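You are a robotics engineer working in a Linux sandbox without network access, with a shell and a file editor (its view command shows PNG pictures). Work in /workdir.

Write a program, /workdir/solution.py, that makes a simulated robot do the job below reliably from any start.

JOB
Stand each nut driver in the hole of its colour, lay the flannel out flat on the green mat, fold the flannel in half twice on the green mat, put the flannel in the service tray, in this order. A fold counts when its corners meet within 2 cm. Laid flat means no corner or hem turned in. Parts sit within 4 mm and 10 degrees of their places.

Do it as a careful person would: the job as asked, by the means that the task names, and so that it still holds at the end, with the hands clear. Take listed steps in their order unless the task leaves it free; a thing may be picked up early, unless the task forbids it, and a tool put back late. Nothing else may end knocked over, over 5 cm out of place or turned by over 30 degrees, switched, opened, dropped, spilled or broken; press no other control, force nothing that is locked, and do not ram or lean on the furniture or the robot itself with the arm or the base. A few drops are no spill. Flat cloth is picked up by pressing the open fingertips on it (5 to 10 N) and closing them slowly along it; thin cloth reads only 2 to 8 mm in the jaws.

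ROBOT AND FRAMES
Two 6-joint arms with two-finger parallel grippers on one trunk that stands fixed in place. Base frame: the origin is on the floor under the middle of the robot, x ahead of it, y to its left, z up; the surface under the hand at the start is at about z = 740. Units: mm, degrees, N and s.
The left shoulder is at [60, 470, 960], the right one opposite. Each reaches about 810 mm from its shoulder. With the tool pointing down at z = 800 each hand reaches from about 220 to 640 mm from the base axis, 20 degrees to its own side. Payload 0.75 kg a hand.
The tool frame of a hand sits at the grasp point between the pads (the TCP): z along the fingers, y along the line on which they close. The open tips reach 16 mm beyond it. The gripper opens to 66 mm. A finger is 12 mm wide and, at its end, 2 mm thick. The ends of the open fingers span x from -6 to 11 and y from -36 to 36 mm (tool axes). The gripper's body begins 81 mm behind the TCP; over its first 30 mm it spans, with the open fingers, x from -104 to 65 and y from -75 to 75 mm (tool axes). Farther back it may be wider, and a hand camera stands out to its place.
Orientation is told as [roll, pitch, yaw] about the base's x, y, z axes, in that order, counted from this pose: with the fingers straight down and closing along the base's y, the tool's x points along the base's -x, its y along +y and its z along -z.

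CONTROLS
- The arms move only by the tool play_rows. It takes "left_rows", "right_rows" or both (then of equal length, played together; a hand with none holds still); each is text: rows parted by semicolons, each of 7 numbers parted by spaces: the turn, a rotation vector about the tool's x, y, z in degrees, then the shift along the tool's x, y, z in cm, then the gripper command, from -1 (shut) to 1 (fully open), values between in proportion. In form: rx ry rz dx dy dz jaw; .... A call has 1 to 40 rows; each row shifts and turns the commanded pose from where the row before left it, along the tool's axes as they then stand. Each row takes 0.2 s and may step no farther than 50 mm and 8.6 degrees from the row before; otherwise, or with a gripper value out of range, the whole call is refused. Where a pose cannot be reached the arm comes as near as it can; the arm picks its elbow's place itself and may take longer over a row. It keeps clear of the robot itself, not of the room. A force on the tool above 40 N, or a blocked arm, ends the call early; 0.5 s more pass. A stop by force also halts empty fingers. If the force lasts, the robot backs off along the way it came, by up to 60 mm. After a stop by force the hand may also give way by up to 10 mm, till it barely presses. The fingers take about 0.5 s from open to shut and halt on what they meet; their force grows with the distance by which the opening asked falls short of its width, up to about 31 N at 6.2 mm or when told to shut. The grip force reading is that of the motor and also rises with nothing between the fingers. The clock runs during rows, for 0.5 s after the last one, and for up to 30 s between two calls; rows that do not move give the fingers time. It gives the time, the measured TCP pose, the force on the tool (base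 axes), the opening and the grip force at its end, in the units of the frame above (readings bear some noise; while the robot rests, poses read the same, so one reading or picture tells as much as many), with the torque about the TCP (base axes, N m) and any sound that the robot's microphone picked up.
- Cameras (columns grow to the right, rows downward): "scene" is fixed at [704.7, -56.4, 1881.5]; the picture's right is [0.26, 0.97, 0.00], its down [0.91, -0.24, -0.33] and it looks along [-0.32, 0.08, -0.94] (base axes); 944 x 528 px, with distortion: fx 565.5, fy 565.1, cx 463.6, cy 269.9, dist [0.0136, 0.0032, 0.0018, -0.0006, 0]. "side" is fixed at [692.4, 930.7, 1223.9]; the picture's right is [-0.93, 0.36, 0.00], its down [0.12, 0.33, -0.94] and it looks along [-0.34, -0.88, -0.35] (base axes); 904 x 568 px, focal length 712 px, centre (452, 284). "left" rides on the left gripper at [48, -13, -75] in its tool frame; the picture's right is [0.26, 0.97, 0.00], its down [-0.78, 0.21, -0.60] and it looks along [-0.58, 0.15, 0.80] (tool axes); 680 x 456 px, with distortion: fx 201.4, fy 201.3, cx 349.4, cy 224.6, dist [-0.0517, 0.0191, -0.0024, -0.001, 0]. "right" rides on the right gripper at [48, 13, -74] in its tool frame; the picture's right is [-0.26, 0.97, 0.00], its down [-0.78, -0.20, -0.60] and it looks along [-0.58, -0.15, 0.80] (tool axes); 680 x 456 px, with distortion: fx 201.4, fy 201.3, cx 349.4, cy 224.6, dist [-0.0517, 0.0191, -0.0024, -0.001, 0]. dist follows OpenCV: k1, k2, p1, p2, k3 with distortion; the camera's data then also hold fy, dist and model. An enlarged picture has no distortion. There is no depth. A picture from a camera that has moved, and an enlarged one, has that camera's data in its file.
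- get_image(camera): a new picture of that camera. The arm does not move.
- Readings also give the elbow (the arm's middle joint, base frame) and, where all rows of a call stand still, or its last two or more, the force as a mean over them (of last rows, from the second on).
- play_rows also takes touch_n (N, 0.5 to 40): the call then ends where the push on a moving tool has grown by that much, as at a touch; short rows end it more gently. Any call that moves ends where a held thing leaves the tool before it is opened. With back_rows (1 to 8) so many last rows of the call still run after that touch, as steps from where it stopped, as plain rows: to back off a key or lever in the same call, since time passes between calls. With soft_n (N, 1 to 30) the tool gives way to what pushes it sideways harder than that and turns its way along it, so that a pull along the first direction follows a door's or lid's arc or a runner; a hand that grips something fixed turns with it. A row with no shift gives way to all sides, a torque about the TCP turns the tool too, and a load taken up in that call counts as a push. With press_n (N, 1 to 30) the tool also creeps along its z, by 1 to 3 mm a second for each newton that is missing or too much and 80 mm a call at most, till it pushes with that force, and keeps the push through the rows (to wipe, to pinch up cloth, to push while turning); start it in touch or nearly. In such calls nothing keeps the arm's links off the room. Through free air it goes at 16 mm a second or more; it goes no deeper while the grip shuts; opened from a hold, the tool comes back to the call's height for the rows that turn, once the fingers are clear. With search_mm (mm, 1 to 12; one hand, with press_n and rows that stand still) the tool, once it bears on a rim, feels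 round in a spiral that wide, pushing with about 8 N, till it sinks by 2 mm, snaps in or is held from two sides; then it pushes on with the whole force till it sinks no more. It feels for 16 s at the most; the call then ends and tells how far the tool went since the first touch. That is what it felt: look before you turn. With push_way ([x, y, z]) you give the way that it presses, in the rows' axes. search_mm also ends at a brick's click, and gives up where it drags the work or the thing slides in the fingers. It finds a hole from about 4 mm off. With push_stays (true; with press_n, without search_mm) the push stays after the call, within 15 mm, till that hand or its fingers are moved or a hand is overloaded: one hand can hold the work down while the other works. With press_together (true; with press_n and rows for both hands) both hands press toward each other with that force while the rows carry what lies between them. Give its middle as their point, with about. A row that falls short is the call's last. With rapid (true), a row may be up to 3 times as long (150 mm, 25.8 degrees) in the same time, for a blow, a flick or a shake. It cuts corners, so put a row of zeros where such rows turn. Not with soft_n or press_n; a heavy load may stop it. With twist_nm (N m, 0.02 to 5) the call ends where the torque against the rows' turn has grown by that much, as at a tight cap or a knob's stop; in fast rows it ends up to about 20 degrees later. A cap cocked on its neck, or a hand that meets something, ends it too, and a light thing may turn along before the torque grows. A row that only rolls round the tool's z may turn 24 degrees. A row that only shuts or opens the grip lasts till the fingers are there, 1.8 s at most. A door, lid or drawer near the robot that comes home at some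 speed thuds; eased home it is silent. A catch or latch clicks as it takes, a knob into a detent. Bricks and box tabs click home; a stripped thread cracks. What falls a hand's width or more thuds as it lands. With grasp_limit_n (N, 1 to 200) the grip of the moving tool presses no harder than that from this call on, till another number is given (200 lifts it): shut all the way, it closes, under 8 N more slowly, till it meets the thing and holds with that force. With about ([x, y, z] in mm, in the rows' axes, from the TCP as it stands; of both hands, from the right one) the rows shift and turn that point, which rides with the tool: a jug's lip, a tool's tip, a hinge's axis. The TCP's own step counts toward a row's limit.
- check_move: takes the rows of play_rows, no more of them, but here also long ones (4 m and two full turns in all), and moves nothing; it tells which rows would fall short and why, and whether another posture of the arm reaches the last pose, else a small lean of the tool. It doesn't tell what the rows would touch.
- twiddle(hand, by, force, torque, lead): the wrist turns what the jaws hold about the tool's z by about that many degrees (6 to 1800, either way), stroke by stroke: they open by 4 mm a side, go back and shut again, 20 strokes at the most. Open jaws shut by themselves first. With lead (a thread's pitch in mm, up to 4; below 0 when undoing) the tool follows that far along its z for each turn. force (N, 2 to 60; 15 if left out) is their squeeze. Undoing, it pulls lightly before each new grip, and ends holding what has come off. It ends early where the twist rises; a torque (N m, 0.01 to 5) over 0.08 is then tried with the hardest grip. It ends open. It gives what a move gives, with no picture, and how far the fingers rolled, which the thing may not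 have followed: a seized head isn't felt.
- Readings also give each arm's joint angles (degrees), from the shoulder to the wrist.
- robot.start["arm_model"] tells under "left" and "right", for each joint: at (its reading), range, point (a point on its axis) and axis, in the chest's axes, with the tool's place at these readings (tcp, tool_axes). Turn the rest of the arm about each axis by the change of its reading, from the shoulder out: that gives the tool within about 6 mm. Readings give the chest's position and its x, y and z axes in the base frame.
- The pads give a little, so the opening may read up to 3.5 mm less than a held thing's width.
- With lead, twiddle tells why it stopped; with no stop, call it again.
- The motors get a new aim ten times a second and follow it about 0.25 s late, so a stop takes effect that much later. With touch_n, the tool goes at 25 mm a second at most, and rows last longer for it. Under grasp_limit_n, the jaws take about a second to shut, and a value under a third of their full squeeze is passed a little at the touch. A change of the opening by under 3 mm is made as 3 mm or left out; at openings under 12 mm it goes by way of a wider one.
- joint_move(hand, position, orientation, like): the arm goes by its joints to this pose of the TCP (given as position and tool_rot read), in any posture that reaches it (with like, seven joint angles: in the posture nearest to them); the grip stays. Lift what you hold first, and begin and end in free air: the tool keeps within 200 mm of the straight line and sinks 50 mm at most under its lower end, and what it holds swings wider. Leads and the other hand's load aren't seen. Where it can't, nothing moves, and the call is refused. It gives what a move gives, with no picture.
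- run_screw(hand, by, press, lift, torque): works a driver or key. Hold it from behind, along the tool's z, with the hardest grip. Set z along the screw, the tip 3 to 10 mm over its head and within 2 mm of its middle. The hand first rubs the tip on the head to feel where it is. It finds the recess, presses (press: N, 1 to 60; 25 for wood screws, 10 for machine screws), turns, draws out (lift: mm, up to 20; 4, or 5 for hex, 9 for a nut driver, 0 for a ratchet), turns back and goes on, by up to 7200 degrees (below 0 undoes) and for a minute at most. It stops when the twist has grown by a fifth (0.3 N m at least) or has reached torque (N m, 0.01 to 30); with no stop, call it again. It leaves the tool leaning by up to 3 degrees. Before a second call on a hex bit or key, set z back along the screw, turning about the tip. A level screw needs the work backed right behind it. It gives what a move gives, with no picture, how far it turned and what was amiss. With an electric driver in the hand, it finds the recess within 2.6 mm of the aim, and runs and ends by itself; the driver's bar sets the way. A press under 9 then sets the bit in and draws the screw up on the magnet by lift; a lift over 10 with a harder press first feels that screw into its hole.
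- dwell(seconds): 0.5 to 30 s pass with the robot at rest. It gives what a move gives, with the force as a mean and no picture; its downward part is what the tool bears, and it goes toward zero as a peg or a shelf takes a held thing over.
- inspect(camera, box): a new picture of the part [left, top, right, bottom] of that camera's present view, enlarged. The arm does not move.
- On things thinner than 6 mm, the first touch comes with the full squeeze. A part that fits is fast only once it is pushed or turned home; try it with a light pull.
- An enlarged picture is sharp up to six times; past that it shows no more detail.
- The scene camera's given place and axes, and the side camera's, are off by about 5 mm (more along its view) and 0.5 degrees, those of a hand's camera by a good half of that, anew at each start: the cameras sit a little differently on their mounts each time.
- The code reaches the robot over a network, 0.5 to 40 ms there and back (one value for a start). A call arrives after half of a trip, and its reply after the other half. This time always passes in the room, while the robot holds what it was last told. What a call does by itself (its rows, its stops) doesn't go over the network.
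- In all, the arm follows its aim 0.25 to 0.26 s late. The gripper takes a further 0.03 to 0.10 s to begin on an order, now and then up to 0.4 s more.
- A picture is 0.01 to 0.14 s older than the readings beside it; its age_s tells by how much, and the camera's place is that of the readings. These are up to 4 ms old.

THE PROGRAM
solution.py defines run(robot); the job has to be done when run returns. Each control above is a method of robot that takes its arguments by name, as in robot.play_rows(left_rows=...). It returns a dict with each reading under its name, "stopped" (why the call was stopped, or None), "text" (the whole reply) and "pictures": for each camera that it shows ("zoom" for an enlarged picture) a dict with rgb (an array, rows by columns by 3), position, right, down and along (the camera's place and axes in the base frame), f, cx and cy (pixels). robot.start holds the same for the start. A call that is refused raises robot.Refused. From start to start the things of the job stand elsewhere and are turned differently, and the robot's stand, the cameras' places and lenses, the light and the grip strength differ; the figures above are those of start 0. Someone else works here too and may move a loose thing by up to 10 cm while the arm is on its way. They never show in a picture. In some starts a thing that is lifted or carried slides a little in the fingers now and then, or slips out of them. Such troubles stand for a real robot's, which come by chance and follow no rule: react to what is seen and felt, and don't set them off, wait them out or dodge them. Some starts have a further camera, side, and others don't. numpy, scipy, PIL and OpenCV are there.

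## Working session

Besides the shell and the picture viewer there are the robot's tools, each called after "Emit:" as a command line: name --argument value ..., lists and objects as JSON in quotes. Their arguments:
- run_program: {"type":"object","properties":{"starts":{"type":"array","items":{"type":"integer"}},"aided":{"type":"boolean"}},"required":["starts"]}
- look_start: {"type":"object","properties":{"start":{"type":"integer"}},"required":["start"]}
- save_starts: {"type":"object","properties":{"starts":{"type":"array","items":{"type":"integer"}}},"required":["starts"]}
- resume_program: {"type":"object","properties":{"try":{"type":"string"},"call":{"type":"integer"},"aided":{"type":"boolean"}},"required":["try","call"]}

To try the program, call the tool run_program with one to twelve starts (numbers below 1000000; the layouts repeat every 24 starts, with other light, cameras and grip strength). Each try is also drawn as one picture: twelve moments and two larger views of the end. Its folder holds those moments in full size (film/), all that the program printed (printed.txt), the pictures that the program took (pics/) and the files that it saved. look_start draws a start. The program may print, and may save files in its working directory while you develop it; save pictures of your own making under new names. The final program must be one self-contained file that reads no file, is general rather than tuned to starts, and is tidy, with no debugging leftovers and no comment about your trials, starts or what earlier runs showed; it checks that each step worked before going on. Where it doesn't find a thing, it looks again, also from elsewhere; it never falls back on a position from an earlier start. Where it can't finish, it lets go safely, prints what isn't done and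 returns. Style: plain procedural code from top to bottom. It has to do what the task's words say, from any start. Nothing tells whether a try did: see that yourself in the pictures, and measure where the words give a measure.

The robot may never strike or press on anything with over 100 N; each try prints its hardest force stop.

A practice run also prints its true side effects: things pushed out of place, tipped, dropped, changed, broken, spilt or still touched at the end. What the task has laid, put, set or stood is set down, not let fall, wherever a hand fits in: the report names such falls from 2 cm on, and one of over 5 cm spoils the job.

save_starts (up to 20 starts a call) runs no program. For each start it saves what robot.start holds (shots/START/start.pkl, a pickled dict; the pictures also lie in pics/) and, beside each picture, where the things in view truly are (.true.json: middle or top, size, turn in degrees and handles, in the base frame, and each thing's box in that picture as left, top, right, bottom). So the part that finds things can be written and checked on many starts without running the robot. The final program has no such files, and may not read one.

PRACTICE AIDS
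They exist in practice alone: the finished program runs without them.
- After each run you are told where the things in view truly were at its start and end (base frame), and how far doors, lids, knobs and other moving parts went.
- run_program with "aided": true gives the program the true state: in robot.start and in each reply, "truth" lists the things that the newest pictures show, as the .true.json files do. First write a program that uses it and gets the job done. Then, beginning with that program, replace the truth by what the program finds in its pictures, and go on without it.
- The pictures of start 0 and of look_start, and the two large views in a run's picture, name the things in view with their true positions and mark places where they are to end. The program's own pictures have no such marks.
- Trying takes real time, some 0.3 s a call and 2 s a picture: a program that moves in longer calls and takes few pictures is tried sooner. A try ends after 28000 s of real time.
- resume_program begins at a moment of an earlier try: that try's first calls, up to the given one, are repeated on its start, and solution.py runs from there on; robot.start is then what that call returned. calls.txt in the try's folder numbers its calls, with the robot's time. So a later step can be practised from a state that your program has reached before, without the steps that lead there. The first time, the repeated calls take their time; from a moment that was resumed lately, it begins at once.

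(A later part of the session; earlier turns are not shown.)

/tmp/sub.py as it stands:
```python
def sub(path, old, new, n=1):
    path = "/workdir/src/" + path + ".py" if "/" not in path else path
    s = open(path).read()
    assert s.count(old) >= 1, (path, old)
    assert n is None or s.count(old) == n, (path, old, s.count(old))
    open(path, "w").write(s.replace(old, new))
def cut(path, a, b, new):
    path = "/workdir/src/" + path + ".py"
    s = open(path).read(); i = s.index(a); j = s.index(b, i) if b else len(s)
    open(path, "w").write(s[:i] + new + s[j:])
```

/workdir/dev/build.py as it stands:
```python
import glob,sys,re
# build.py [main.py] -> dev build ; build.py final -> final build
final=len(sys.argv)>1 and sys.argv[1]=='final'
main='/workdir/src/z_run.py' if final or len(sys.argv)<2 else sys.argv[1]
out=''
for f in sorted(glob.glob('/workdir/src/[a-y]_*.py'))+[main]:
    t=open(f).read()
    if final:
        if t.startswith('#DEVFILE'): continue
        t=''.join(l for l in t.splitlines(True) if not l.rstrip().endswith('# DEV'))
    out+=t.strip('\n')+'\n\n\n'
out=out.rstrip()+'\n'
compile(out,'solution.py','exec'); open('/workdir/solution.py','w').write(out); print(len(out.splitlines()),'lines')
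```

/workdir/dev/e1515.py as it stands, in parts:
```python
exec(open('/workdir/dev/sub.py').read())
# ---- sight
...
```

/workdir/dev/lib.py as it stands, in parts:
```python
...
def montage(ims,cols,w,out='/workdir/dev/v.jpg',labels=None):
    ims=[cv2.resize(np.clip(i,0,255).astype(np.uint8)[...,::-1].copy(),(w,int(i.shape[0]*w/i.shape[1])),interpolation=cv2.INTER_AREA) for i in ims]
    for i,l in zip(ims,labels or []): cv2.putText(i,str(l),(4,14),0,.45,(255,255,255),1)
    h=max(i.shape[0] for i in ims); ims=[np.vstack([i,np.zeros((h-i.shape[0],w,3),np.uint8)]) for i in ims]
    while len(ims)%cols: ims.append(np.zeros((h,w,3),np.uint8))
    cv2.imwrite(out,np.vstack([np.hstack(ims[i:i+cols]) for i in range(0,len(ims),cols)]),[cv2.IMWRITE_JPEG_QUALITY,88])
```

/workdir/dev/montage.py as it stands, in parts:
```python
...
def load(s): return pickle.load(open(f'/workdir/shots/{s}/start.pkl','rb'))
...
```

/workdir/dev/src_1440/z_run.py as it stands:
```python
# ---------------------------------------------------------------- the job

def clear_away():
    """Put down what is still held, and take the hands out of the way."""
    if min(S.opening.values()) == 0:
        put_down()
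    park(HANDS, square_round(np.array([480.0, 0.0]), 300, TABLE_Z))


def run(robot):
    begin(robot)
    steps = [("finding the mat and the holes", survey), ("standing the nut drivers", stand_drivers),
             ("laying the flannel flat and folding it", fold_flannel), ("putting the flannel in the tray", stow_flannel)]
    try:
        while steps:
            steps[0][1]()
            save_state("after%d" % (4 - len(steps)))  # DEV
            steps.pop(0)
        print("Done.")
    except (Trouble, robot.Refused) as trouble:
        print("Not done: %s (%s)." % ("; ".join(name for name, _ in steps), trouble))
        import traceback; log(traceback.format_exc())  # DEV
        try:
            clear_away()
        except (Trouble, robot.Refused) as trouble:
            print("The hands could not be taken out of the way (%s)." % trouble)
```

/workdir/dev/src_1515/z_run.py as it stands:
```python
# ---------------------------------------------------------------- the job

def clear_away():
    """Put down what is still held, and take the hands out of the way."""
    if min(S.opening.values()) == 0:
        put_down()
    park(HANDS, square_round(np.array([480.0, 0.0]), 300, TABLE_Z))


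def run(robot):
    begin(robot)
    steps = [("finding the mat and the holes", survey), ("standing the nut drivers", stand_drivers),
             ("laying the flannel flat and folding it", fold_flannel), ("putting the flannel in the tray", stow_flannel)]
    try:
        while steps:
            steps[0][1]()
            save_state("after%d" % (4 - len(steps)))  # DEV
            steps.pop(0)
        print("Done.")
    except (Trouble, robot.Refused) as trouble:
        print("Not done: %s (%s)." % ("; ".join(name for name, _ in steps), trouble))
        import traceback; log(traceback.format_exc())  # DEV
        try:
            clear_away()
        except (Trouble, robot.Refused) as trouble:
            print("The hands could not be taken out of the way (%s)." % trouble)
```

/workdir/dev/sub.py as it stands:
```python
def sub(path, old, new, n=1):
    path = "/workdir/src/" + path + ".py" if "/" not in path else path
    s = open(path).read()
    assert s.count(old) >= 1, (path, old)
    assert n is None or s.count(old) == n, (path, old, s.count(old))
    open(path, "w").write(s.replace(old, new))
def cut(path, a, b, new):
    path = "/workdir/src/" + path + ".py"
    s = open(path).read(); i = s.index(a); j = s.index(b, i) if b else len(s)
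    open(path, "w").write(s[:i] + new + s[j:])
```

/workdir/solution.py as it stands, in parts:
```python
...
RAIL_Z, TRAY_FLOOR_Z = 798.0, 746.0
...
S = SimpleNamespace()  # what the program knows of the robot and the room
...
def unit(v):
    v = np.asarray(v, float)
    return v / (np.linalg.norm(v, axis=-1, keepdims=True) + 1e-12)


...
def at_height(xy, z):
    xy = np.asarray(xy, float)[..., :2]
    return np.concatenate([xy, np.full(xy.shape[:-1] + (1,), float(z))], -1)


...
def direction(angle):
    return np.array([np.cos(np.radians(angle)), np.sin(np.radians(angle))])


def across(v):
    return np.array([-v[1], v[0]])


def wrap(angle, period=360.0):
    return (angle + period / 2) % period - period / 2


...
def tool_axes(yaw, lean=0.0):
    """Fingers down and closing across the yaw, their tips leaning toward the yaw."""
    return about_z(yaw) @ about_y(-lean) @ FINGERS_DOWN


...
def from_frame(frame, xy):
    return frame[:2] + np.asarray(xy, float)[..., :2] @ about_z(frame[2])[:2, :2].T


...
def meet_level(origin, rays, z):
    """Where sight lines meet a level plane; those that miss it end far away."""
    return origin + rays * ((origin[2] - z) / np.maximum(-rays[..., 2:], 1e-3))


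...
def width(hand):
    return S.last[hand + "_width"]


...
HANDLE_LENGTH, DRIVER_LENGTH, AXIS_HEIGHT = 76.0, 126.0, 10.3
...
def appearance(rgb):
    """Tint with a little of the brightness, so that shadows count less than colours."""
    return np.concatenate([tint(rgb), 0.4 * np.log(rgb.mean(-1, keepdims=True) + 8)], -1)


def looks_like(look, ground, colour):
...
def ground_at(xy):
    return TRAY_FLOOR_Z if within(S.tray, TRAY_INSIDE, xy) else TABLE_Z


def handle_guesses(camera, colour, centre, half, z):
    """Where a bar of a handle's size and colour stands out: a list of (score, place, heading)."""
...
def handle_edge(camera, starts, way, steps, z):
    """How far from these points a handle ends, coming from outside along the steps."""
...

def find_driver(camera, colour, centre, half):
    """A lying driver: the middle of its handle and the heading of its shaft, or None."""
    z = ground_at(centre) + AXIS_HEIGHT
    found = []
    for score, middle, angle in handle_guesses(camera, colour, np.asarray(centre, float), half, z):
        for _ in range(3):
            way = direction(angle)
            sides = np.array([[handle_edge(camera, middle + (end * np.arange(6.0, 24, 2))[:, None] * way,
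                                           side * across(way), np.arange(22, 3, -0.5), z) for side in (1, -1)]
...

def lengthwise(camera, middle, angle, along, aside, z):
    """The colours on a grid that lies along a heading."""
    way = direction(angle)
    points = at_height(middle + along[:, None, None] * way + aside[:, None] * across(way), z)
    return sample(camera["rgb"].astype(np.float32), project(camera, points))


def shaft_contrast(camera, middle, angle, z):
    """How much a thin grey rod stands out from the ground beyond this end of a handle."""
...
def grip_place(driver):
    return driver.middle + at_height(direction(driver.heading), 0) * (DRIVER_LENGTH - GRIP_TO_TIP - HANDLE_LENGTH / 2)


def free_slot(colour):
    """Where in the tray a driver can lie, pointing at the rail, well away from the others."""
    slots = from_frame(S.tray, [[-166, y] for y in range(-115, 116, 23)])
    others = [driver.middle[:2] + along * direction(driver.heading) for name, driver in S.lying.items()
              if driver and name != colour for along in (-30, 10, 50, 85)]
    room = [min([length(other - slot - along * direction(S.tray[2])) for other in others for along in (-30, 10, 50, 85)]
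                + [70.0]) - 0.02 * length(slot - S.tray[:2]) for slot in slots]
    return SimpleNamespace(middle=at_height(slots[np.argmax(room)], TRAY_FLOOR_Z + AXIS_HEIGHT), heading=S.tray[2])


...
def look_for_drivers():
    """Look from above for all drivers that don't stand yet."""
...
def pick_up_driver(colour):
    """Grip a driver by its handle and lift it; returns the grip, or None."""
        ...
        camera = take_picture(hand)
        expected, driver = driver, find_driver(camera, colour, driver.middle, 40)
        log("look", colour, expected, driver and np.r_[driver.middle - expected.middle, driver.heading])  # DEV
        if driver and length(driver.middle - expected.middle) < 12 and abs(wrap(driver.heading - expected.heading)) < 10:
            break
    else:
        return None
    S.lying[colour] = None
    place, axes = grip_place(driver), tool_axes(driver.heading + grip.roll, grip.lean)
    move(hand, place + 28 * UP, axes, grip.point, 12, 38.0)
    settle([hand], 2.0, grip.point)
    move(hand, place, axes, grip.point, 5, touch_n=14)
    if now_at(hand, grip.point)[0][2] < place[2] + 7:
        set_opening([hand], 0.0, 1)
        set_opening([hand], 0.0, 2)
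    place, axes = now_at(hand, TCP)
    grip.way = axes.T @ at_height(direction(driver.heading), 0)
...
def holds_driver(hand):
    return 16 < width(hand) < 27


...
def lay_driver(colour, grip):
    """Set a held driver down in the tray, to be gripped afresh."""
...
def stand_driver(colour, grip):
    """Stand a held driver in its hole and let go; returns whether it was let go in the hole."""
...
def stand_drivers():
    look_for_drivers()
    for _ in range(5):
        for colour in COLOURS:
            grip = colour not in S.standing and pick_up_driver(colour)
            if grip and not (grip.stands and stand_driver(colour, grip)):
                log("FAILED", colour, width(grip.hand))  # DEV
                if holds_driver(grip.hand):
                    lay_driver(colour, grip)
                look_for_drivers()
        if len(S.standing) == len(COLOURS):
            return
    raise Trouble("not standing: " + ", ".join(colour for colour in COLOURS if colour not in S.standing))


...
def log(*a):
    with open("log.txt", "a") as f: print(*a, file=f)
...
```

View /workdir/dev/v.jpg

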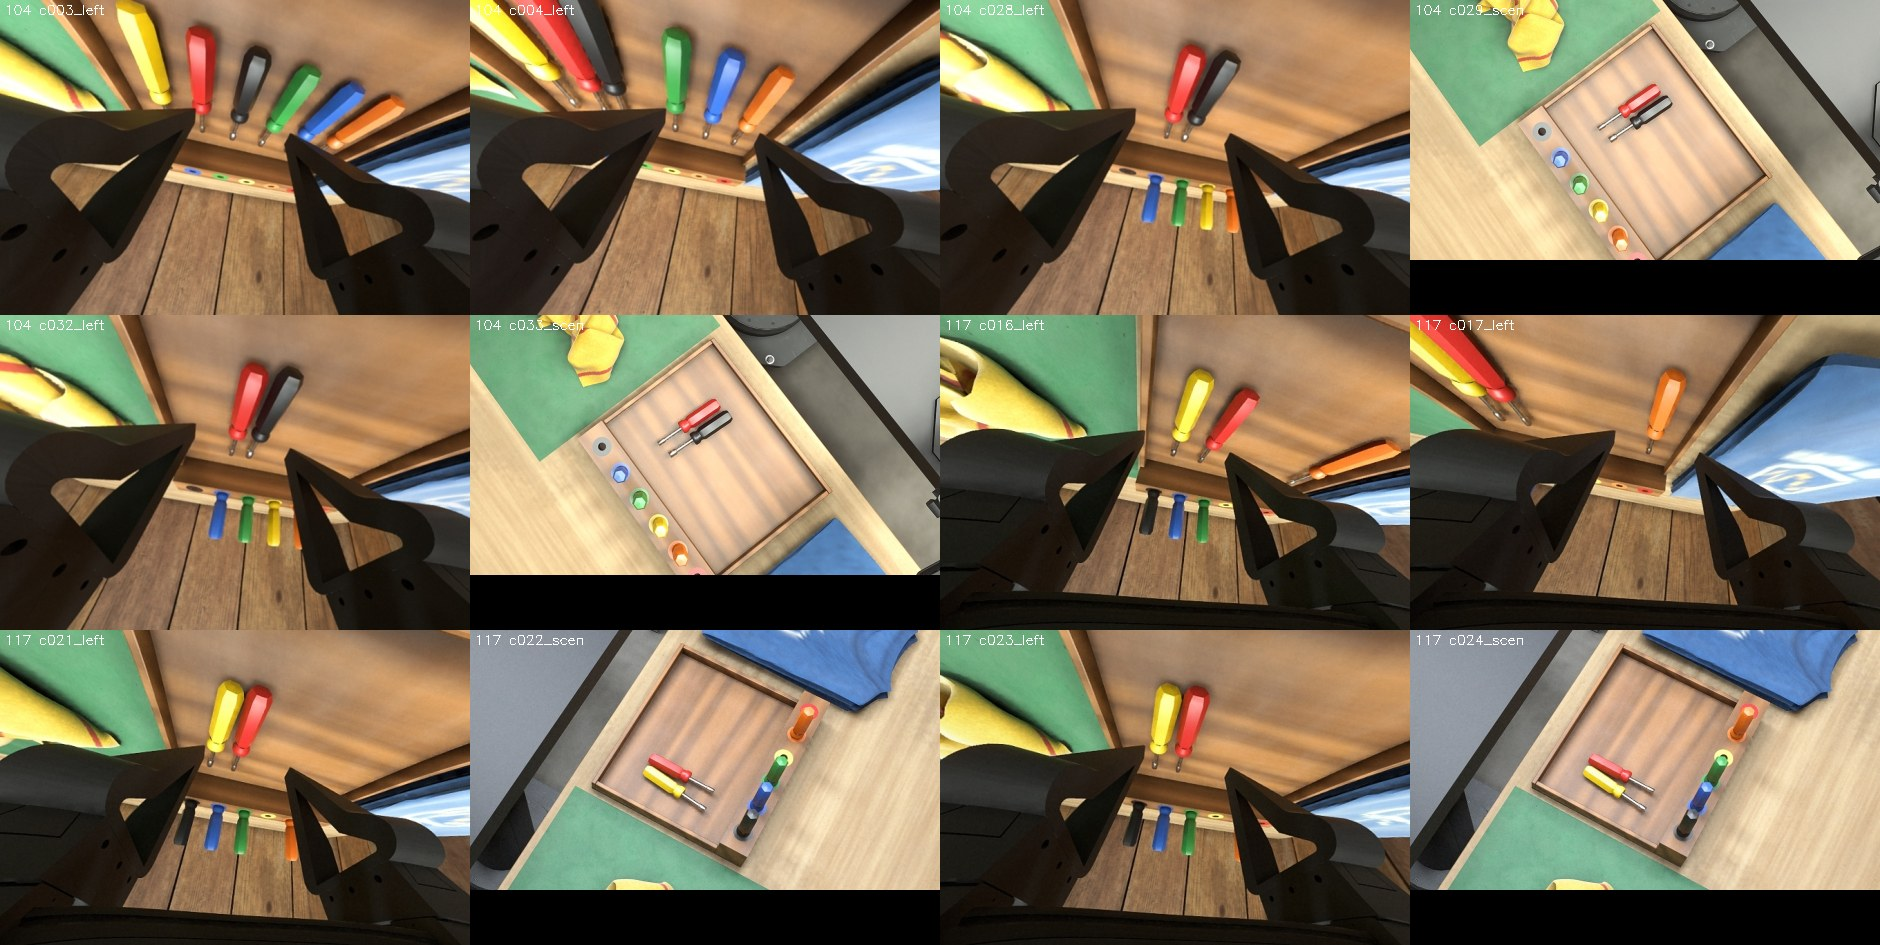

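```bash
cd /workdir && cat > dev/t70.py <<'EOF'
import re, sys, ast, numpy as np
np.set_printoptions(precision=1, suppress=True, linewidth=200)
run = sys.argv[1]
import glob
for d in sorted(glob.glob('/workdir/runs/%s_start*' % run)):
    L = open(d + '/log.txt', errors='ignore').read().split('\n')
    for i, l in enumerate(L):
        if not l.startswith('GAPS2 lowered'): continue
        j = max(k for k in range(i) if L[k].startswith('HELD fold'))
        e = max(k for k in range(j) if L[k].startswith('EDGE'))
        tip = lambda k: np.array(re.search(r'\| r \[([^\]]*)\]', L[max(m for m in range(k) if L[m].startswith('[') and '| r ' in L[m])]).group(1).split(), float)
        tr = lambda k: np.array(ast.literal_eval(re.search(r'\[\[.*?\]\]', L[k]).group(0)), float)
        before = tr(max(k for k in range(e) if L[k].startswith('TRUTH')))
        after = [k for k in range(i, len(L)) if L[k].startswith('TOP')]
        pat = [k for k in range(i, len(L)) if L[k].startswith('GAPS2 patted')]
        if not pat: continue
        fin = tr(min(k for k in after if k > pat[0]))
        right = np.argsort(before[:, 1])[:2]; left = np.argsort(before[:, 1])[2:]
        tips = [L[k] for k in range(e, i) if L[k].startswith('TIPS')]
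        leads = [L[k] for k in range(j, i) if L[k].startswith('lead edge')]
        g, low = tip(j), tip(i)
        print(d[-3:], 'w', L[j].split()[2], L[e][:60].split()[1][:5], 'grip', g[1:], 'R', (before[right, 1] - g[1]), before[right, 2] - 740, 'held', tips[-1][5:20], '| low-left', (low[1] - before[left, 1]), 'z %.0f' % (low[2] - 740), 'leftmoved', fin[left, 1] - before[left, 1], 'top-low', fin[right, 1] - low[1], 'e', fin[right, 1] - fin[left, 1].mean(), leads[-1][-12:])
EOF
python3 dev/t70.py 105
cat > /tmp/t.py <<'EOF'
import sys, pickle, glob, cv2, numpy as np
sys.path.insert(0,'/workdir'); import os; os.chdir('/tmp')
from solution import *
np.set_printoptions(precision=2)
for run, ns, cols in (('104',(28,29,32,33),('red','black')),('117',(21,22,23),('red','yellow'))):
    vars(S).update(pickle.load(open('/workdir/runs/105_start%s/after0.pkl'%run,'rb')))
    S.debug = lambda *a: print('     ', *[np.round(v,2) if not isinstance(v,str) else v for v in a])
    for n in ns:
        d = pickle.load(open(glob.glob('/workdir/runs/105_start%s/c%03d_*.pkl'%(run,n))[0],'rb')); cam = d['camera']; cam['rgb'] = cv2.imdecode(cam['rgb'],1)[...,::-1]
        for c in cols:
            t = [o for o in d['truth'] if o['name'].startswith(c)][0]
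            if n == 28: print(t)
            p = np.array(t['middle_mm'] if 'middle_mm' in t else [v for k,v in t.items() if k.startswith('mid') or k.startswith('pos')][0])[:2] - [25,0]
            print(run, n, c, p, find_driver(cam, c, p, 40))
EOF
python3 /tmp/t.py
```

```text
101 w 2.3 398.8 grip [-439.5  746.4] R [-16.5 -12.5] [-14. -18.] held [ 77 -21  -5] [ | low-left [-30.3 -32.3] z 21 leftmoved [-4. -5.] top-low [44.3 37.3] e [17.5 10.5] -15 (0, -15)
103 w 2.3 397.4 grip [-432.9  746.2] R [-21.1 -19.1] [-18.  -4.] held [ 72 -26 -13] [ | low-left [-28.2 -31.2] z 22 leftmoved [9. 8.] top-low [52.2 54.2] e [14. 16.] -15 (0, -15)
107 w 2.3 393.1 grip [-585.1  745.6] R [-16.9 -15.9] [-20. -12.] held [ 60 -31   0] [ | low-left [-28. -29.] z 22 leftmoved [1. 3.] top-low [65. 64.] e [34.5 33.5] -15 (0, -15)
108 w 11.5 392.7 grip [-485.6  745.3] R [-14.4  -3.4] [-23. -31.] held [ 59 -10 -34] [ | low-left [-26.3 -26.3] z 20 leftmoved [ 9. 11.] top-low [51.3 37.3] e [15.  1.] -15 (0, -14)
109 w 9.8 396.5 grip [-390.3  743.7] R [-9.7 -0.7] [-10. -21.] held [ 73 -15 -17] [ | low-left [-31.2 -37.2] z 21 leftmoved [-6. -8.] top-low [42.2 36.2] e [15.  9.] -15 (0, -14)
110 w 12.2 393.1 grip [-234.4  747.1] R [-18.6 -14.6] [-13. -19.] held [ 75 -24 -10] [ | low-left [-25.1 -29.1] z 19 leftmoved [6. 5.] top-low [56.1 53.1] e [23.5 20.5] -15 (0, -35)
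111 w 2.3 398.0 grip [-337.5  747.8] R [-12.5 -11.5] [-10.  -9.] held [ 74 -13  -4] [ | low-left [-28. -37.] z 23 leftmoved [10.  7.] top-low [42. 49.] e [1. 8.] -15 (0, -14)
114 w 2.6 398.0 grip [-534.   746.9] R [-21.  -3.] [-17. -32.] held [ 53  -8 -33] [ | low-left [-29.7 -32.7] z 22 leftmoved [2. 2.] top-low [52.7 41.7] e [19.5  8.5] -15 (0, -15)
114 w 2.4 397.9 grip [-535.   747.5] R [-17. -17.] [-15. -17.] held [ 71 -20 -17] [ | low-left [-37.3 -38.3] z 22 leftmoved [2. 4.] top-low [44.3 34.3] e [ 3.5 -6.5] -15 (0, -14)
116 w 2.5 397.7 grip [-540.9  744.8] R [-12.1 -11.1] [-18. -16.] held [ 69 -15  -9] [ | low-left [-33.4 -39.4] z 22 leftmoved [8. 6.] top-low [43.4 33.4] e [  0. -10.] -15 (0, -14)
{'name': 'red nut driver', 'centre': [443.0, 159.0, 756.0], 'size': [24.0, 20.0, 126.0], 'yaw': -93.0, 'tilt': 90, 'foot_top_z': [746.0, 766.0]}Traceback (most recent call last):
  File "/tmp/t.py", line 13, in <module>
    p = np.array(t['middle_mm'] if 'middle_mm' in t else [v for k,v in t.items() if k.startswith('mid') or k.startswith('pos')][0])[:2] - [25,0]
                                                         ~~~~~~~~~~~~~~~~~~~~~~~~~~~~~~~~~~~~~~~~~~~~~~~~~~~~~~~~~~~~~~~~~~~~~~^^^
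IndexError: list index out of range
```

```bash
cd /workdir && sed -i "s/p = np.array(t\['middle_mm'\].*/p = np.array(t['centre'])[:2] - [25,0]/; /if n == 28/d" /tmp/t.py && python3 /tmp/t.py; ls runs/105_start101/pics | tail -30 | head -8; head -c 600 runs/105_start101/calls.txt; grep -an "GAPS2 lowered" -B3 runs/105_start101/log.txt | cut -c1-150
```

```text
      red [417.99 162.75] -2.1 [25.91 26.72] 76.43 [2.   1.78] [0.28 0.01] [ 1.21 -0.17  1.84] [ 0.42 -0.16  1.74]
      red [469.35 168.36] 28.44 [31.78 22.87] 46.43 [0.08 0.46] [0.   0.04] [ 0.65 -0.28  1.94] [ 0.27 -0.27  1.86]
      red [375.97 173.7 ] 148.67 [26.92 26.01] 82.87 [-3.45 -0.47] [0. 0.] [ 0.59 -0.17  1.82] [ 0.26 -0.14  1.83]
104 28 red [418. 159.] None
      black [317.8  181.96] 119.09 [43. 43.] 101.04 [0. 0.] [0. 0.] [0.   0.   0.83] [0.   0.   0.83]
      black [335.52 129.95] 99.72 [43. 43.] 101.04 [0. 0.] [0. 0.] [0.   0.   0.83] [0.   0.   0.83]
      black [411.53 184.82] -0.3 [25.44 30.35] 76.74 [-0.03 -0.03] [0.24 0.  ] [ 0.15 -0.08  1.72] [ 0.5  -0.18  2.03]
      black [315.44 214.92] 103.46 [41.39 40.41] 98.69 [0.8 1.3] [0. 0.] [0.   0.   0.83] [0.   0.   0.83]
      black [373.07 189.68] 171.38 [35.24 26.39] 78.82 [3.88 0.59] [0.   0.36] [ 0.2  -0.14  1.8 ] [ 0.36 -0.21  1.99]
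      black [350.94 105.38] -7.8 [21.14 43.  ] 96.28 [-3.32  0.  ] [0.03 0.  ] [ 0.01 -0.02  0.91] [ 0.02 -0.03  0.97]
      black [503.34 209.83] 111.66 [22.84 28.15] 83.87 [-0.25  0.07] [0.02 0.  ] [ 0.31 -0.42  2.02] [ 0.28 -0.4   2.04]
      black [451.68 271.83] 142.93 [31.49 23.26] 66.84 [-0.54 -1.01] [0. 0.] [ 0.3  -0.42  1.92] [ 0.3  -0.42  1.92]
      black [323.64 248.25] 8.28 [27.04 43.  ] 94.12 [0.56 0.  ] [0. 0.] [ 0.06 -0.07  1.09] [ 0.06 -0.07  1.07]
      black [450.91 181.16] -12.03 [22.19 26.71] 70.61 [-0.89  0.  ] [0.   0.38] [ 0.23 -0.15  1.78] [ 0.66 -0.24  2.02]
      black [339.91 162.06] 15.61 [31.89 43.  ] 89.61 [-2.84  0.  ] [0.32 0.  ] [ 0.04 -0.04  1.04] [ 0.04 -0.05  1.05]
      black [501.22 256.38] 98.34 [34.76 26.58] 74.45 [ 2.22 -0.42] [0. 0.] [ 0.28 -0.38  1.81] [ 0.29 -0.4   1.82]
      black [520.75 169.9 ] 92.6 [34.41 31.75] 91.83 [0.35 0.93] [0. 0.] [ 0.3  -0.42  2.03] [ 0.38 -0.53  1.81]
104 28 black [414. 187.] namespace(score=np.float32(0.08905007), middle=array([450.91, 181.16, 756.3 ]), heading=np.float64(167.9681492173172))
      red [419.2  163.69] 7.79 [32.46 23.18] 73.15 [ 0.29 -0.12] [0.03 0.01] [ 0.85 -0.13  1.93] [ 0.25 -0.09  1.89]
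      red [362.88 171.72] 171.8 [29.8  32.34] 81.43 [-0.83  0.41] [0.02 0.4 ] [ 0.18 -0.14  2.11] [ 0.13 -0.14  2.11]
      red [458.74 163.32] 16.3 [30.98 21.06] 90.97 [0.29 0.17] [0.02 0.08] [ 0.53 -0.14  2.  ] [ 0.16 -0.12  2.  ]
104 29 red [418. 159.] None
      black [413.87 184.26] -3.12 [32.26 32.53] 78.53 [0.02 0.01] [0.2  0.01] [ 0.07 -0.06  2.  ] [ 0.2  -0.08  2.13]
      black [460.86 185.41] 17.56 [20.83 33.57] 73.59 [-0.01  0.04] [0.01 0.1 ] [ 0.14 -0.12  2.02] [ 0.24 -0.14  2.06]
      black [367.74 193.62] 171.2 [33.47 22.97] 97.22 [ 2.15 -0.89] [0.01 0.42] [ 0.21 -0.16  1.89] [ 0.29 -0.15  2.09]
      black [323.48 144.24] 71.28 [15.73 17.22] 56.5 [0.04 0.09] [0.03 0.02] [ 0.18 -0.23  2.05] [ 0.15 -0.22  2.14]
      black [325.17 224.93] 112.55 [21.12 16.98] 60.32 [ 0.24 -0.11] [0.04 0.03] [ 0.18 -0.22  2.06] [ 0.15 -0.22  2.15]
104 29 black [414. 187.] None
      red [419.82 162.06] -6.12 [22.12 27.15] 78.03 [-1.84  1.98] [0.29 0.02] [ 1.22 -0.2   1.82] [ 0.45 -0.17  1.71]
      red [471.61 166.04] 19.46 [36.36 22.06] 49.54 [-0.94 -0.21] [0.   0.04] [ 0.67 -0.26  1.9 ] [ 0.31 -0.33  1.83]
      red [395.68 164.3 ] 11.41 [34.88 22.02] 88.82 [-0.46 -0.02] [0.2 0. ] [ 0.87 -0.16  1.83] [ 0.32 -0.17  1.76]
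      red [367.52 179.4 ] 153.4 [24.95 29.34] 81.35 [4.18 0.35] [0. 0.] [ 0.37 -0.19  1.8 ] [ 0.19 -0.16  1.83]
104 32 red [418. 159.] None
      black [328.33 142.6 ] 90.35 [43.5 43. ] 100.99 [-0.25  0.  ] [0. 0.] [0.   0.   0.83] [0.   0.   0.83]
      black [317.99 197.32] 109.92 [43.  43.5] 100.66 [ 0.   -0.25] [0. 0.] [0.   0.   0.83] [0.   0.   0.83]
      black [412.4  184.99] -0.14 [25.55 30.34] 77.2 [-0.19 -0.14] [0.21 0.  ] [ 0.14 -0.08  1.69] [ 0.54 -0.18  2.01]
      black [367.77 199.32] 149.02 [36.05 23.33] 75.44 [-1.12  0.52] [0. 0.] [ 0.22 -0.19  1.83] [ 0.28 -0.25  1.96]
      black [319.83 125.04] 142.71 [43.   35.03] 74.38 [0.   3.99] [0.   0.03] [0.   0.   0.83] [0.   0.   0.83]
      black [302.19 219.89] 41.52 [32.06 43.  ] 74.09 [5.47 0.  ] [0. 0.] [0.   0.   0.83] [0.   0.   0.83]
      black [343.43  93.22] 102.19 [40.14 40.42] 98.3 [1.43 1.29] [0. 0.] [0.   0.   0.83] [0.   0.   0.83]
      black [346.  228.3] 94.33 [23.52 21.23] 80.24 [-1.4  -4.05] [0.   0.04] [ 0.23 -0.27  1.83] [ 0.12 -0.13  1.39]
      black [345.18 128.77] 33.72 [17.05 43.  ] 98.77 [3.93 0.  ] [0. 0.] [ 0.03 -0.03  0.97] [ 0.03 -0.03  1.  ]
      black [493.97 258.5 ] 32.11 [30.06 24.2 ] 52.07 [0.57 0.03] [0.18 0.  ] [ 0.23 -0.27  1.45] [ 0.29 -0.39  1.81]
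      black [507.94 201.81] 108.95 [25.72 27.9 ] 84.35 [-1.27 -0.23] [0.05 0.  ] [ 0.31 -0.43  1.99] [ 0.28 -0.39  2.  ]
      black [505.07 217.99] 112.62 [28.77 28.32] 67.68 [ 4.01 -0.92] [0.08 0.  ] [ 0.31 -0.43  2.01] [ 0.3  -0.42  2.01]
      black [452.41 181.32] -10.83 [21.97 26.67] 74.74 [-1.26 -0.07] [0.   0.35] [ 0.23 -0.16  1.76] [ 0.68 -0.24  2.  ]
      black [521.94 149.2 ] 90.2 [32.92 32.92] 85.71 [-0.9   0.67] [0.   0.02] [ 0.29 -0.4   2.  ] [ 0.38 -0.55  1.8 ]
      black [480.36 125.68] 57.48 [35.06 22.6 ] 62.27 [ 1.21 -1.86] [0. 0.] [ 0.31 -0.41  1.96] [ 0.31 -0.37  1.92]
      black [313.44 258.84] 89.22 [43.5  40.89] 94.34 [-0.25  1.05] [0. 0.] [0.   0.   0.83] [0.   0.   0.83]
104 32 black [414. 187.] None
      red [419.06 163.5 ] 7.07 [31.77 23.23] 73.28 [ 0.05 -0.1 ] [0.04 0.01] [ 0.88 -0.14  1.92] [ 0.26 -0.1   1.88]
      red [365.54 169.54] 179.6 [29.01 32.4 ] 86.82 [2.32 0.51] [0.02 0.21] [ 0.19 -0.13  2.1 ] [ 0.15 -0.13  2.1 ]
      red [457.15 163.1 ] 15.9 [30.76 21.75] 94.01 [0.38 0.51] [0.01 0.05] [ 0.55 -0.13  2.  ] [ 0.16 -0.12  2.  ]
104 33 red [418. 159.] None
      black [413.91 184.26] -3.12 [32.24 32.53] 78.5 [0.02 0.01] [0.2  0.01] [ 0.07 -0.06  1.99] [ 0.2  -0.08  2.13]
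      black [461.33 185.47] 17.03 [20.14 33.53] 76.25 [0.2 0.1] [0.01 0.11] [ 0.13 -0.11  2.02] [ 0.23 -0.14  2.07]
      black [368.42 198.8 ] 153.31 [26.85 23.73] 94.72 [-0.62 -0.21] [0.02 0.1 ] [ 0.17 -0.16  1.96] [ 0.21 -0.16  2.11]
      black [323.54 143.85] 71.26 [15.5  17.13] 55.23 [-0.18 -0.3 ] [0.03 0.02] [ 0.18 -0.23  2.05] [ 0.15 -0.22  2.14]
      black [320.76 231.34] 111.33 [20.85 16.18] 68.95 [-1.03 -0.59] [0.03 0.03] [ 0.18 -0.24  2.05] [ 0.13 -0.21  2.15]
104 33 black [414. 187.] None
      red [375.99 108.49] -5.84 [32.27 31.05] 80.71 [-0.18 -0.1 ] [0.   0.02] [ 0.72 -0.22  1.89] [ 0.14 -0.5   2.07]
      red [413.94 111.53] 18.21 [17.42 30.23] 75.86 [-0.59 -1.15] [0. 0.] [ 0.74 -0.28  1.94] [ 0.32 -0.59  1.99]
      red [337.69 106.32] 25.6 [29.87 23.23] 73.51 [-0.61 -1.59] [0. 0.] [ 0.44 -0.41  1.91] [ 0.17 -0.5   2.  ]
117 21 red [368. 113.] None
      yellow [378.77  87.26] 178.09 [23.99 28.6 ] 75.78 [-0.21 -1.43] [0.03 0.08] [ 0.15 -1.21  2.03] [ 0.65 -0.46  1.91]
      yellow [375.71  87.15] 176.22 [23.77 27.01] 70.13 [-1.09 -2.58] [0.02 0.11] [ 0.16 -1.38  2.03] [ 0.64 -0.48  1.91]
      yellow [416.26  87.95] 30.0 [28.42 31.56] 75.44 [0.7  0.33] [0.   0.04] [ 0.16 -0.71  2.03] [ 0.47 -0.48  1.92]
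      yellow [298.78  83.59] 32.44 [29.12 43.  ] 90.6 [2.75 0.  ] [0. 0.] [ 0.04 -0.05  1.1 ] [ 0.04 -0.05  1.1 ]
      yellow [350.56  58.49] 82.34 [22.75 19.35] 84.78 [-5.12 -1.96] [0. 0.] [ 0.24 -0.3   1.97] [ 0.24 -0.27  1.94]
117 21 yellow [372.  82.] None
      red [374.55 110.51] -4.57 [28.89 26.16] 76.09 [-0.14  0.01] [0.23 0.01] [ 0.73 -0.24  1.94] [ 0.09 -0.17  2.14]
      red [427.67 108.3 ] 178.35 [29.22 14.11] 65.22 [ 1.91 -0.62] [0.   0.02] [ 0.2  -0.13  2.01] [ 0.17 -0.2   2.09]
      red [325.16 106.25] 17.33 [24.55 31.18] 81.49 [ 0.15 -0.26] [0.12 0.02] [ 0.24 -0.11  2.07] [ 0.14 -0.13  2.11]
117 22 red [368. 113.] namespace(score=np.float32(0.38904932), middle=array([374.55, 110.51, 756.3 ]), heading=np.float64(-4.56689114402198))
      yellow [378.51  85.52] -3.12 [30.63 27.58] 76.38 [-0.18  0.03] [0.2  0.01] [ 0.09 -1.08  2.1 ] [ 0.6  -0.32  1.89]
      yellow [415.49  93.6 ] 54.9 [24.27 22.27] 60.06 [ 0.11 -0.02] [0.03 0.04] [ 0.2  -0.49  1.97] [ 0.3  -0.17  1.98]
      yellow [335.35  87.59] 4.3 [24.2  27.41] 88.99 [ 0.32 -2.68] [0.26 0.02] [ 0.13 -0.37  2.09] [ 0.33 -0.13  2.04]
      yellow [404.16  64.33] 81.89 [21.73 33.61] 86.45 [-0.05 -0.17] [0.02 0.02] [ 0.17 -0.47  2.05] [ 0.15 -0.3   2.03]
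117 22 yellow [372.  82.] None
      red [375.24 108.  ] -5.76 [33.2  31.44] 79.68 [-0.18 -0.11] [0.   0.02] [ 0.7  -0.26  1.87] [ 0.15 -0.51  2.05]
      red [414.86 113.23] 26.95 [26.53 30.12] 74.99 [ 2.78 -1.07] [0. 0.] [ 0.74 -0.28  1.9 ] [ 0.37 -0.55  1.97]
      red [333.77 106.36] 19.35 [25.73 21.56] 69.39 [-0.06  0.02] [0. 0.] [ 0.41 -0.32  1.88] [ 0.18 -0.44  1.98]
117 23 red [368. 113.] None
      yellow [377.07  85.67] 172.05 [23.63 22.62] 74.12 [0.05 0.06] [0.02 0.19] [ 0.18 -1.56  2.01] [ 0.54 -0.44  1.9 ]
      yellow [374.85  85.83] 171.67 [23.77 22.44] 69.33 [-0.75 -0.84] [0.02 0.18] [ 0.18 -1.61  2.01] [ 0.55 -0.44  1.9 ]
      yellow [341.22  91.03] -8.04 [24.67 25.37] 75.51 [-1.04  5.5 ] [0. 0.] [ 0.19 -0.89  1.94] [ 0.41 -0.22  1.95]
      yellow [418.6   88.28] 33.2 [27.39 27.81] 85.79 [ 3.97 -0.6 ] [0.   0.04] [ 0.18 -0.74  2.01] [ 0.47 -0.47  1.91]
      yellow [351.77  58.35] 90.2 [21.69 25.69] 84.09 [-3.52 -3.76] [0. 0.] [ 0.25 -0.31  1.94] [ 0.25 -0.3   1.94]
      yellow [355.19  21.24] -0.39 [19.97 19.76] 77.49 [-0.02  0.  ] [0. 0.] [ 0.31 -0.53  1.77] [-0.09 -0.31  1.94]
117 23 yellow [372.  82.] namespace(score=np.float32(0.5295315), middle=array([377.07,  85.67, 756.3 ]), heading=np.float64(-7.954911822419945))
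514_scene.json
514_scene.png
516_zoom.json
516_zoom.png
523_zoom.json
523_zoom.png
525_zoom.json
525_zoom.png
1 0.8 s joint_move
2 1.6 s joint_move
3 4.3 s play_rows
4 7.9 s play_rows
5 7.9 s get_image
6 8.8 s get_image
7 12.0 s play_rows
8 12.0 s get_image
9 15.8 s play_rows
10 15.8 s get_image
11 17.6 s play_rows
12 18.3 s play_rows
13 18.4 s get_image
14 22.9 s play_rows
15 22.9 s get_image
16 25.9 s play_rows
17 25.9 s get_image
18 29.8 s play_rows
19 29.8 s get_image
20 31.8 s play_rows
21 31.8 s get_image
22 34.0 s play_rows
23 34.8 s play_rows
24 34.9 s get_image
25 36.6 s play_rows
26 36.6 s get_image
27 39.4 s play_rows
28 42.1 s play_rows
29 42.2 s get_image
30 45.9 s play_rows
31 46.0 s get575-[1276  731.4] n1  | r [449.8 -96.3 759.2] e[-1.4 -0.6 -2.8] q[38 45 78 18 48 26] F[ 2  3 -1] w2.3 g27 
576-[1278  732.1] n1  | r [450.7 -97.  759.4] e[-0.6 -1.4 -2.6] q[38 45 78 17 48 26] F[-2 -2 -2] w2.3 g27 
577-[1281  732.9] n1  | r [452.8 -96.3 761. ] e[ 1.6 -0.7 -1. ] q[38 45 77 17 48 26] F[-3 -2 -2] w2.3 g27 
578:GAPS2 lowered [-11, 8, 40] [-5, 3, 42] [2, -1, 6] 3d 42 xy 16
```

```bash
cd /workdir && cp -r src dev/src_1640 && cp solution.py /tmp/old_solution.py && cat > /tmp/e3.py <<'EOF'
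exec(open('/workdir/dev/sub.py').read())
cut("f_drivers", "def find_driver(", "def lengthwise(", '''def fit_handle(camera, colour, guess, z, reach):
    """Fit a handle to the edges within a reach of its axis; None unless it has a driver's size, colour and shaft."""
    score, middle, angle = guess
    for _ in range(3):
        way = direction(angle)
        sides = np.array([[handle_edge(camera, middle + (end * np.arange(6.0, 24, 2))[:, None] * way,
                                       side * across(way), np.arange(reach, 3, -0.5), z) for side in (1, -1)]
                          for end in (1, -1)])
        ends = [handle_edge(camera, middle + np.array([[-8], [-7], [7], [8]]) * across(way), end * way,
                            np.arange(53, 24, -0.5), z) for end in (1, -1)]
        aside = (sides[:, 0] - sides[:, 1]) / 2
        middle = middle + aside.mean() * across(way) + (ends[0] - ends[1]) / 2 * way
        angle += np.degrees((aside[0] - aside[1]) / 28)
    # Seen at a slant, the thickness of a handle adds to each of its ends.
    offset, height = (middle - camera["position"][:2]) @ way, camera["position"][2] - z
    excess = 6.0 * np.abs(offset + np.array([40, -40])) / height
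    middle, ends, widths = middle - (excess[0] - excess[1]) / 2 * way, ends - excess, sides.sum(1)
    shafts = [shaft_contrast(camera, middle, angle + turn, z) for turn in (0, 180)]
    facets, flanks = (appearance(lengthwise(camera, middle, angle, np.arange(-26.0, 18, 2), np.array(lanes), z)).mean((0, 1))
                      for lanes in ([-9.0, -7.5, 7.5, 9.0], [-19.0, 19.0]))
    if S.debug: S.debug(colour, reach, middle, angle, sides.sum(1), sum(ends), aside, shafts, facets, flanks)  # DEV
    if not (16 < widths.min() and 20.5 < widths.max() < 28.5 and np.ptp(widths) < 6.5 and 68 < sum(ends) < 84
            and np.abs(aside).max() < 1.0 and max(shafts) > 0.1 and looks_like(facets, flanks, colour)):
        return None
    level = ground_at(middle) + AXIS_HEIGHT
    middle = meet_level(camera["position"], unit(at_height(middle, z) - camera["position"]), level)
    score *= min(max(shafts) - min(shafts), 0.2) * (3 if level > TRAY_FLOOR_Z + AXIS_HEIGHT - 1 else 1)
    return SimpleNamespace(score=score, middle=middle, heading=wrap(angle if shafts[0] > shafts[1] else angle + 180))


def find_driver(camera, colour, centre, half):
    """A lying driver: the middle of its handle and the heading of its shaft, or None.

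    The shorter reaches are for a handle that lies close beside another.
    """
    z = ground_at(centre) + AXIS_HEIGHT
    fits = (next(filter(None, (fit_handle(camera, colour, guess, z, reach) for reach in (22.0, 16.5, 15.0))), None)
            for guess in handle_guesses(camera, colour, np.asarray(centre, float), half, z))
    return max(filter(None, fits), key=lambda driver: driver.score, default=None)


''')
sub("f_drivers", '''def free_slot(colour):''', '''def side_step(driver, colour):
    """The shift of the hand that takes a finger down between a handle and another close beside it."""
    way = direction(driver.heading)
    gaps = [(other.middle - driver.middle)[:2] for name, other in S.lying.items() if other and name != colour]
    gap = min([gap @ across(way) for gap in gaps if abs(gap @ way) < 70] + [99.0], key=abs)
    return at_height(-np.sign(gap) * np.clip(20 - abs(gap) / 2, 0, 8) * across(way), 0)


def free_slot(colour):''')
sub("g_standing", "place, axes = grip_place(driver), tool_axes(driver.heading + grip.roll, grip.lean)",
    "place, axes = grip_place(driver) + side_step(expected, colour), tool_axes(driver.heading + grip.roll, grip.lean)")
sub("g_standing", '''            grip = colour not in S.standing and pick_up_driver(colour)
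            if grip and not (grip.stands and stand_driver(colour, grip)):
                log("FAILED", colour, width(grip.hand))  # DEV
                if holds_driver(grip.hand):
                    lay_driver(colour, grip)
                look_for_drivers()
''', '''            if colour in S.standing:
                continue
            grip = pick_up_driver(colour)
            if not (grip and grip.stands and stand_driver(colour, grip)):
                log("FAILED", colour, grip and width(grip.hand))  # DEV
                if grip and holds_driver(grip.hand):
                    lay_driver(colour, grip)
                look_for_drivers()
''')
EOF
python3 /tmp/e3.py; python3 dev/build.py; cat > dev/t71.py <<'EOF'
import sys, pickle, glob, cv2, numpy as np, os, re
sys.path.insert(0,'/workdir'); sys.path.insert(0,'/tmp'); os.chdir('/tmp')
import solution as new, old_solution as old
np.set_printoptions(precision=1)
def load(run, n):
    d = pickle.load(open(glob.glob('/workdir/runs/%s/c%03d_*.pkl'%(run,n))[0],'rb')); d['camera']['rgb'] = cv2.imdecode(d['camera']['rgb'],1)[...,::-1]; return d
fmt = lambda r, p: r and (np.r_[r.middle[:2] - p, r.heading].round(1).tolist(), round(float(r.score), 2))
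if sys.argv[1] == 'pairs':
  for run, ns, cols in (('105_start104',(28,29,32,33,34),('red','black')),('105_start117',(21,22,23,24,25),('red','yellow'))):
    vars(new.S).update(pickle.load(open('/workdir/runs/%s/after0.pkl'%run,'rb')))
    for n in ns:
        d = load(run, n)
        for c in cols:
            p = np.array([o for o in d['truth'] if o['name'].startswith(c)][0]['centre'])[:2] - [25,0]
            print(run, n, c, fmt(new.find_driver(d['camera'], c, p, 40 if 'left' in glob.glob('/workdir/runs/%s/c%03d_*.pkl'%(run,n))[0] else 190), p))
else:
  bad = tot = 0
  for rd in sorted(glob.glob('/workdir/runs/%s_start*' % sys.argv[1])):
    run = os.path.basename(rd); st = pickle.load(open(rd + '/after0.pkl','rb')); vars(new.S).update(st); vars(old.S).update(st)
    L = open(rd + '/log.txt', errors='ignore').read().split('\n'); n = None; seen = 0
    for l in L:
        m = re.match(r'   pic c(\d+)_', l)
        if m: n = int(m.group(1))
        jobs = []
        if l.startswith('look '): jobs = [(l.split()[1], np.array(re.search(r'middle=array\(\[([^\]]*)', l).group(1).split(','), float), 40)]
        if l.startswith('lying') and not seen: seen = 1; jobs = [(c, new.from_frame(new.S.tray, [-130, 0]), 190) for c in new.COLOURS]
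        for c, p, half in jobs:
            d = load(run, n); a, b = (m.find_driver(d['camera'], c, p, half) for m in (old, new)); tot += 1
            if bool(a) != bool(b) or a and np.linalg.norm(a.middle - b.middle) > 0.5: bad += 1; print(run, n, c, fmt(a, p[:2]), fmt(b, p[:2]))
  print(bad, tot)
EOF
python3 dev/t71.py pairs; time python3 dev/t71.py 105 2>&1 | tail -22
```

```text
2650 lines
105_start104 28 red ([-0.0, 1.8, -2.9], 0.52)
105_start104 28 black ([-2.0, -1.4, -3.9], 0.31)
105_start104 29 red ([0.1, 3.3, 1.9], 0.27)
105_start104 29 black ([-0.2, -0.3, -3.1], 0.25)
105_start104 32 red ([0.8, 2.0, -2.9], 0.51)
105_start104 32 black ([-1.7, -1.2, -3.9], 0.32)
105_start104 33 red ([0.2, 2.1, -2.9], 0.52)
105_start104 33 black ([-0.3, -0.3, -3.1], 0.25)
105_start104 34 red ([0.5, 1.7, -2.8], 0.52)
105_start104 34 black ([-0.6, -1.4, -4.4], 0.31)
105_start117 21 red ([6.8, -0.4, 1.0], 0.58)
105_start117 21 yellow ([5.7, 3.3, -7.6], 0.49)
105_start117 22 red ([6.6, -1.2, 0.7], 0.39)
105_start117 22 yellow ([6.6, 2.3, -7.5], 0.68)
105_start117 23 red ([6.1, -0.6, 1.3], 0.6)
105_start117 23 yellow ([5.1, 3.7, -8.0], 0.53)
105_start117 24 red ([6.6, -1.2, 0.4], 0.39)
105_start117 24 yellow ([6.5, 2.3, -7.7], 0.68)
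105_start117 25 red ([6.9, -0.6, 1.4], 0.6)
105_start117 25 yellow ([5.6, 3.1, -7.4], 0.57)
105_start117 134 yellow ([1.8, 1.4, -2.5], 0.24) ([0.1, -0.7, -8.5], 0.6)
105_start117 138 yellow None ([-0.6, -0.7, -8.8], 0.47)
105_start117 148 yellow None ([0.9, 0.5, -8.4], 0.62)
105_start117 149 red None ([0.0, 2.1, 1.9], 0.6)
105_start117 151 red None ([0.5, 2.2, 1.9], 0.61)
105_start117 153 red None ([-0.3, 2.6, 2.0], 0.6)
105_start117 155 red None ([0.1, 2.4, 1.7], 0.6)
105_start117 157 red None ([-0.4, 2.4, 1.9], 0.61)
105_start117 159 red None ([-0.6, 2.5, 2.1], 0.6)
105_start117 169 yellow None ([0.7, -0.3, -7.5], 0.58)
105_start117 172 yellow None ([0.3, -0.6, -8.8], 0.59)
105_start117 175 yellow None ([1.1, -1.1, -8.8], 0.57)
105_start117 179 yellow None ([0.4, -0.8, -8.4], 0.61)
105_start117 183 yellow None ([0.4, -1.3, -8.6], 0.6)
105_start117 187 yellow None ([-0.5, -0.7, -8.4], 0.61)
105_start117 188 red None ([-0.3, 2.3, 1.8], 0.6)
105_start117 190 red None ([0.2, 2.2, 1.6], 0.61)
105_start117 192 red None ([-0.1, 2.7, 1.9], 0.61)
105_start117 194 red None ([0.3, 2.3, 2.0], 0.62)
105_start117 196 red None ([0.4, 2.1, 1.9], 0.62)
105_start117 198 red None ([0.1, 2.1, 1.9], 0.62)
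98 247
real	5m16.998s
user	5m4.985s
sys	0m0.815s
```

```bash
cd /workdir && cat > dev/t72.py <<'EOF'
exec(open('/workdir/dev/lib.py').read())
import re
ims=[]
for s in (101,103,107,108,109,110,111,114,116):
    d='/workdir/runs/105_start%d/'%s; L=open(d+'log.txt',errors='ignore').read().split('\n')
    i=[k for k,l in enumerate(L) if l.startswith('HELD fold')][0]
    n=int(re.search(r'pic c(\d+)', [l for l in L[i:] if 'pic c' in l][0]).group(1))
    ims.append((cv2.imread(d+'h%03d_right.jpg'%(n-1))[...,::-1],'%d open'%s)); ims.append((cv2.imread(d+'h%03d_right.jpg'%n)[...,::-1],'%d %s'%(s,L[i][:14])))
montage([i for i,_ in ims],6,315,labels=[l for _,l in ims])
EOF
python3 dev/t72.py
```

```text
(no output)
```

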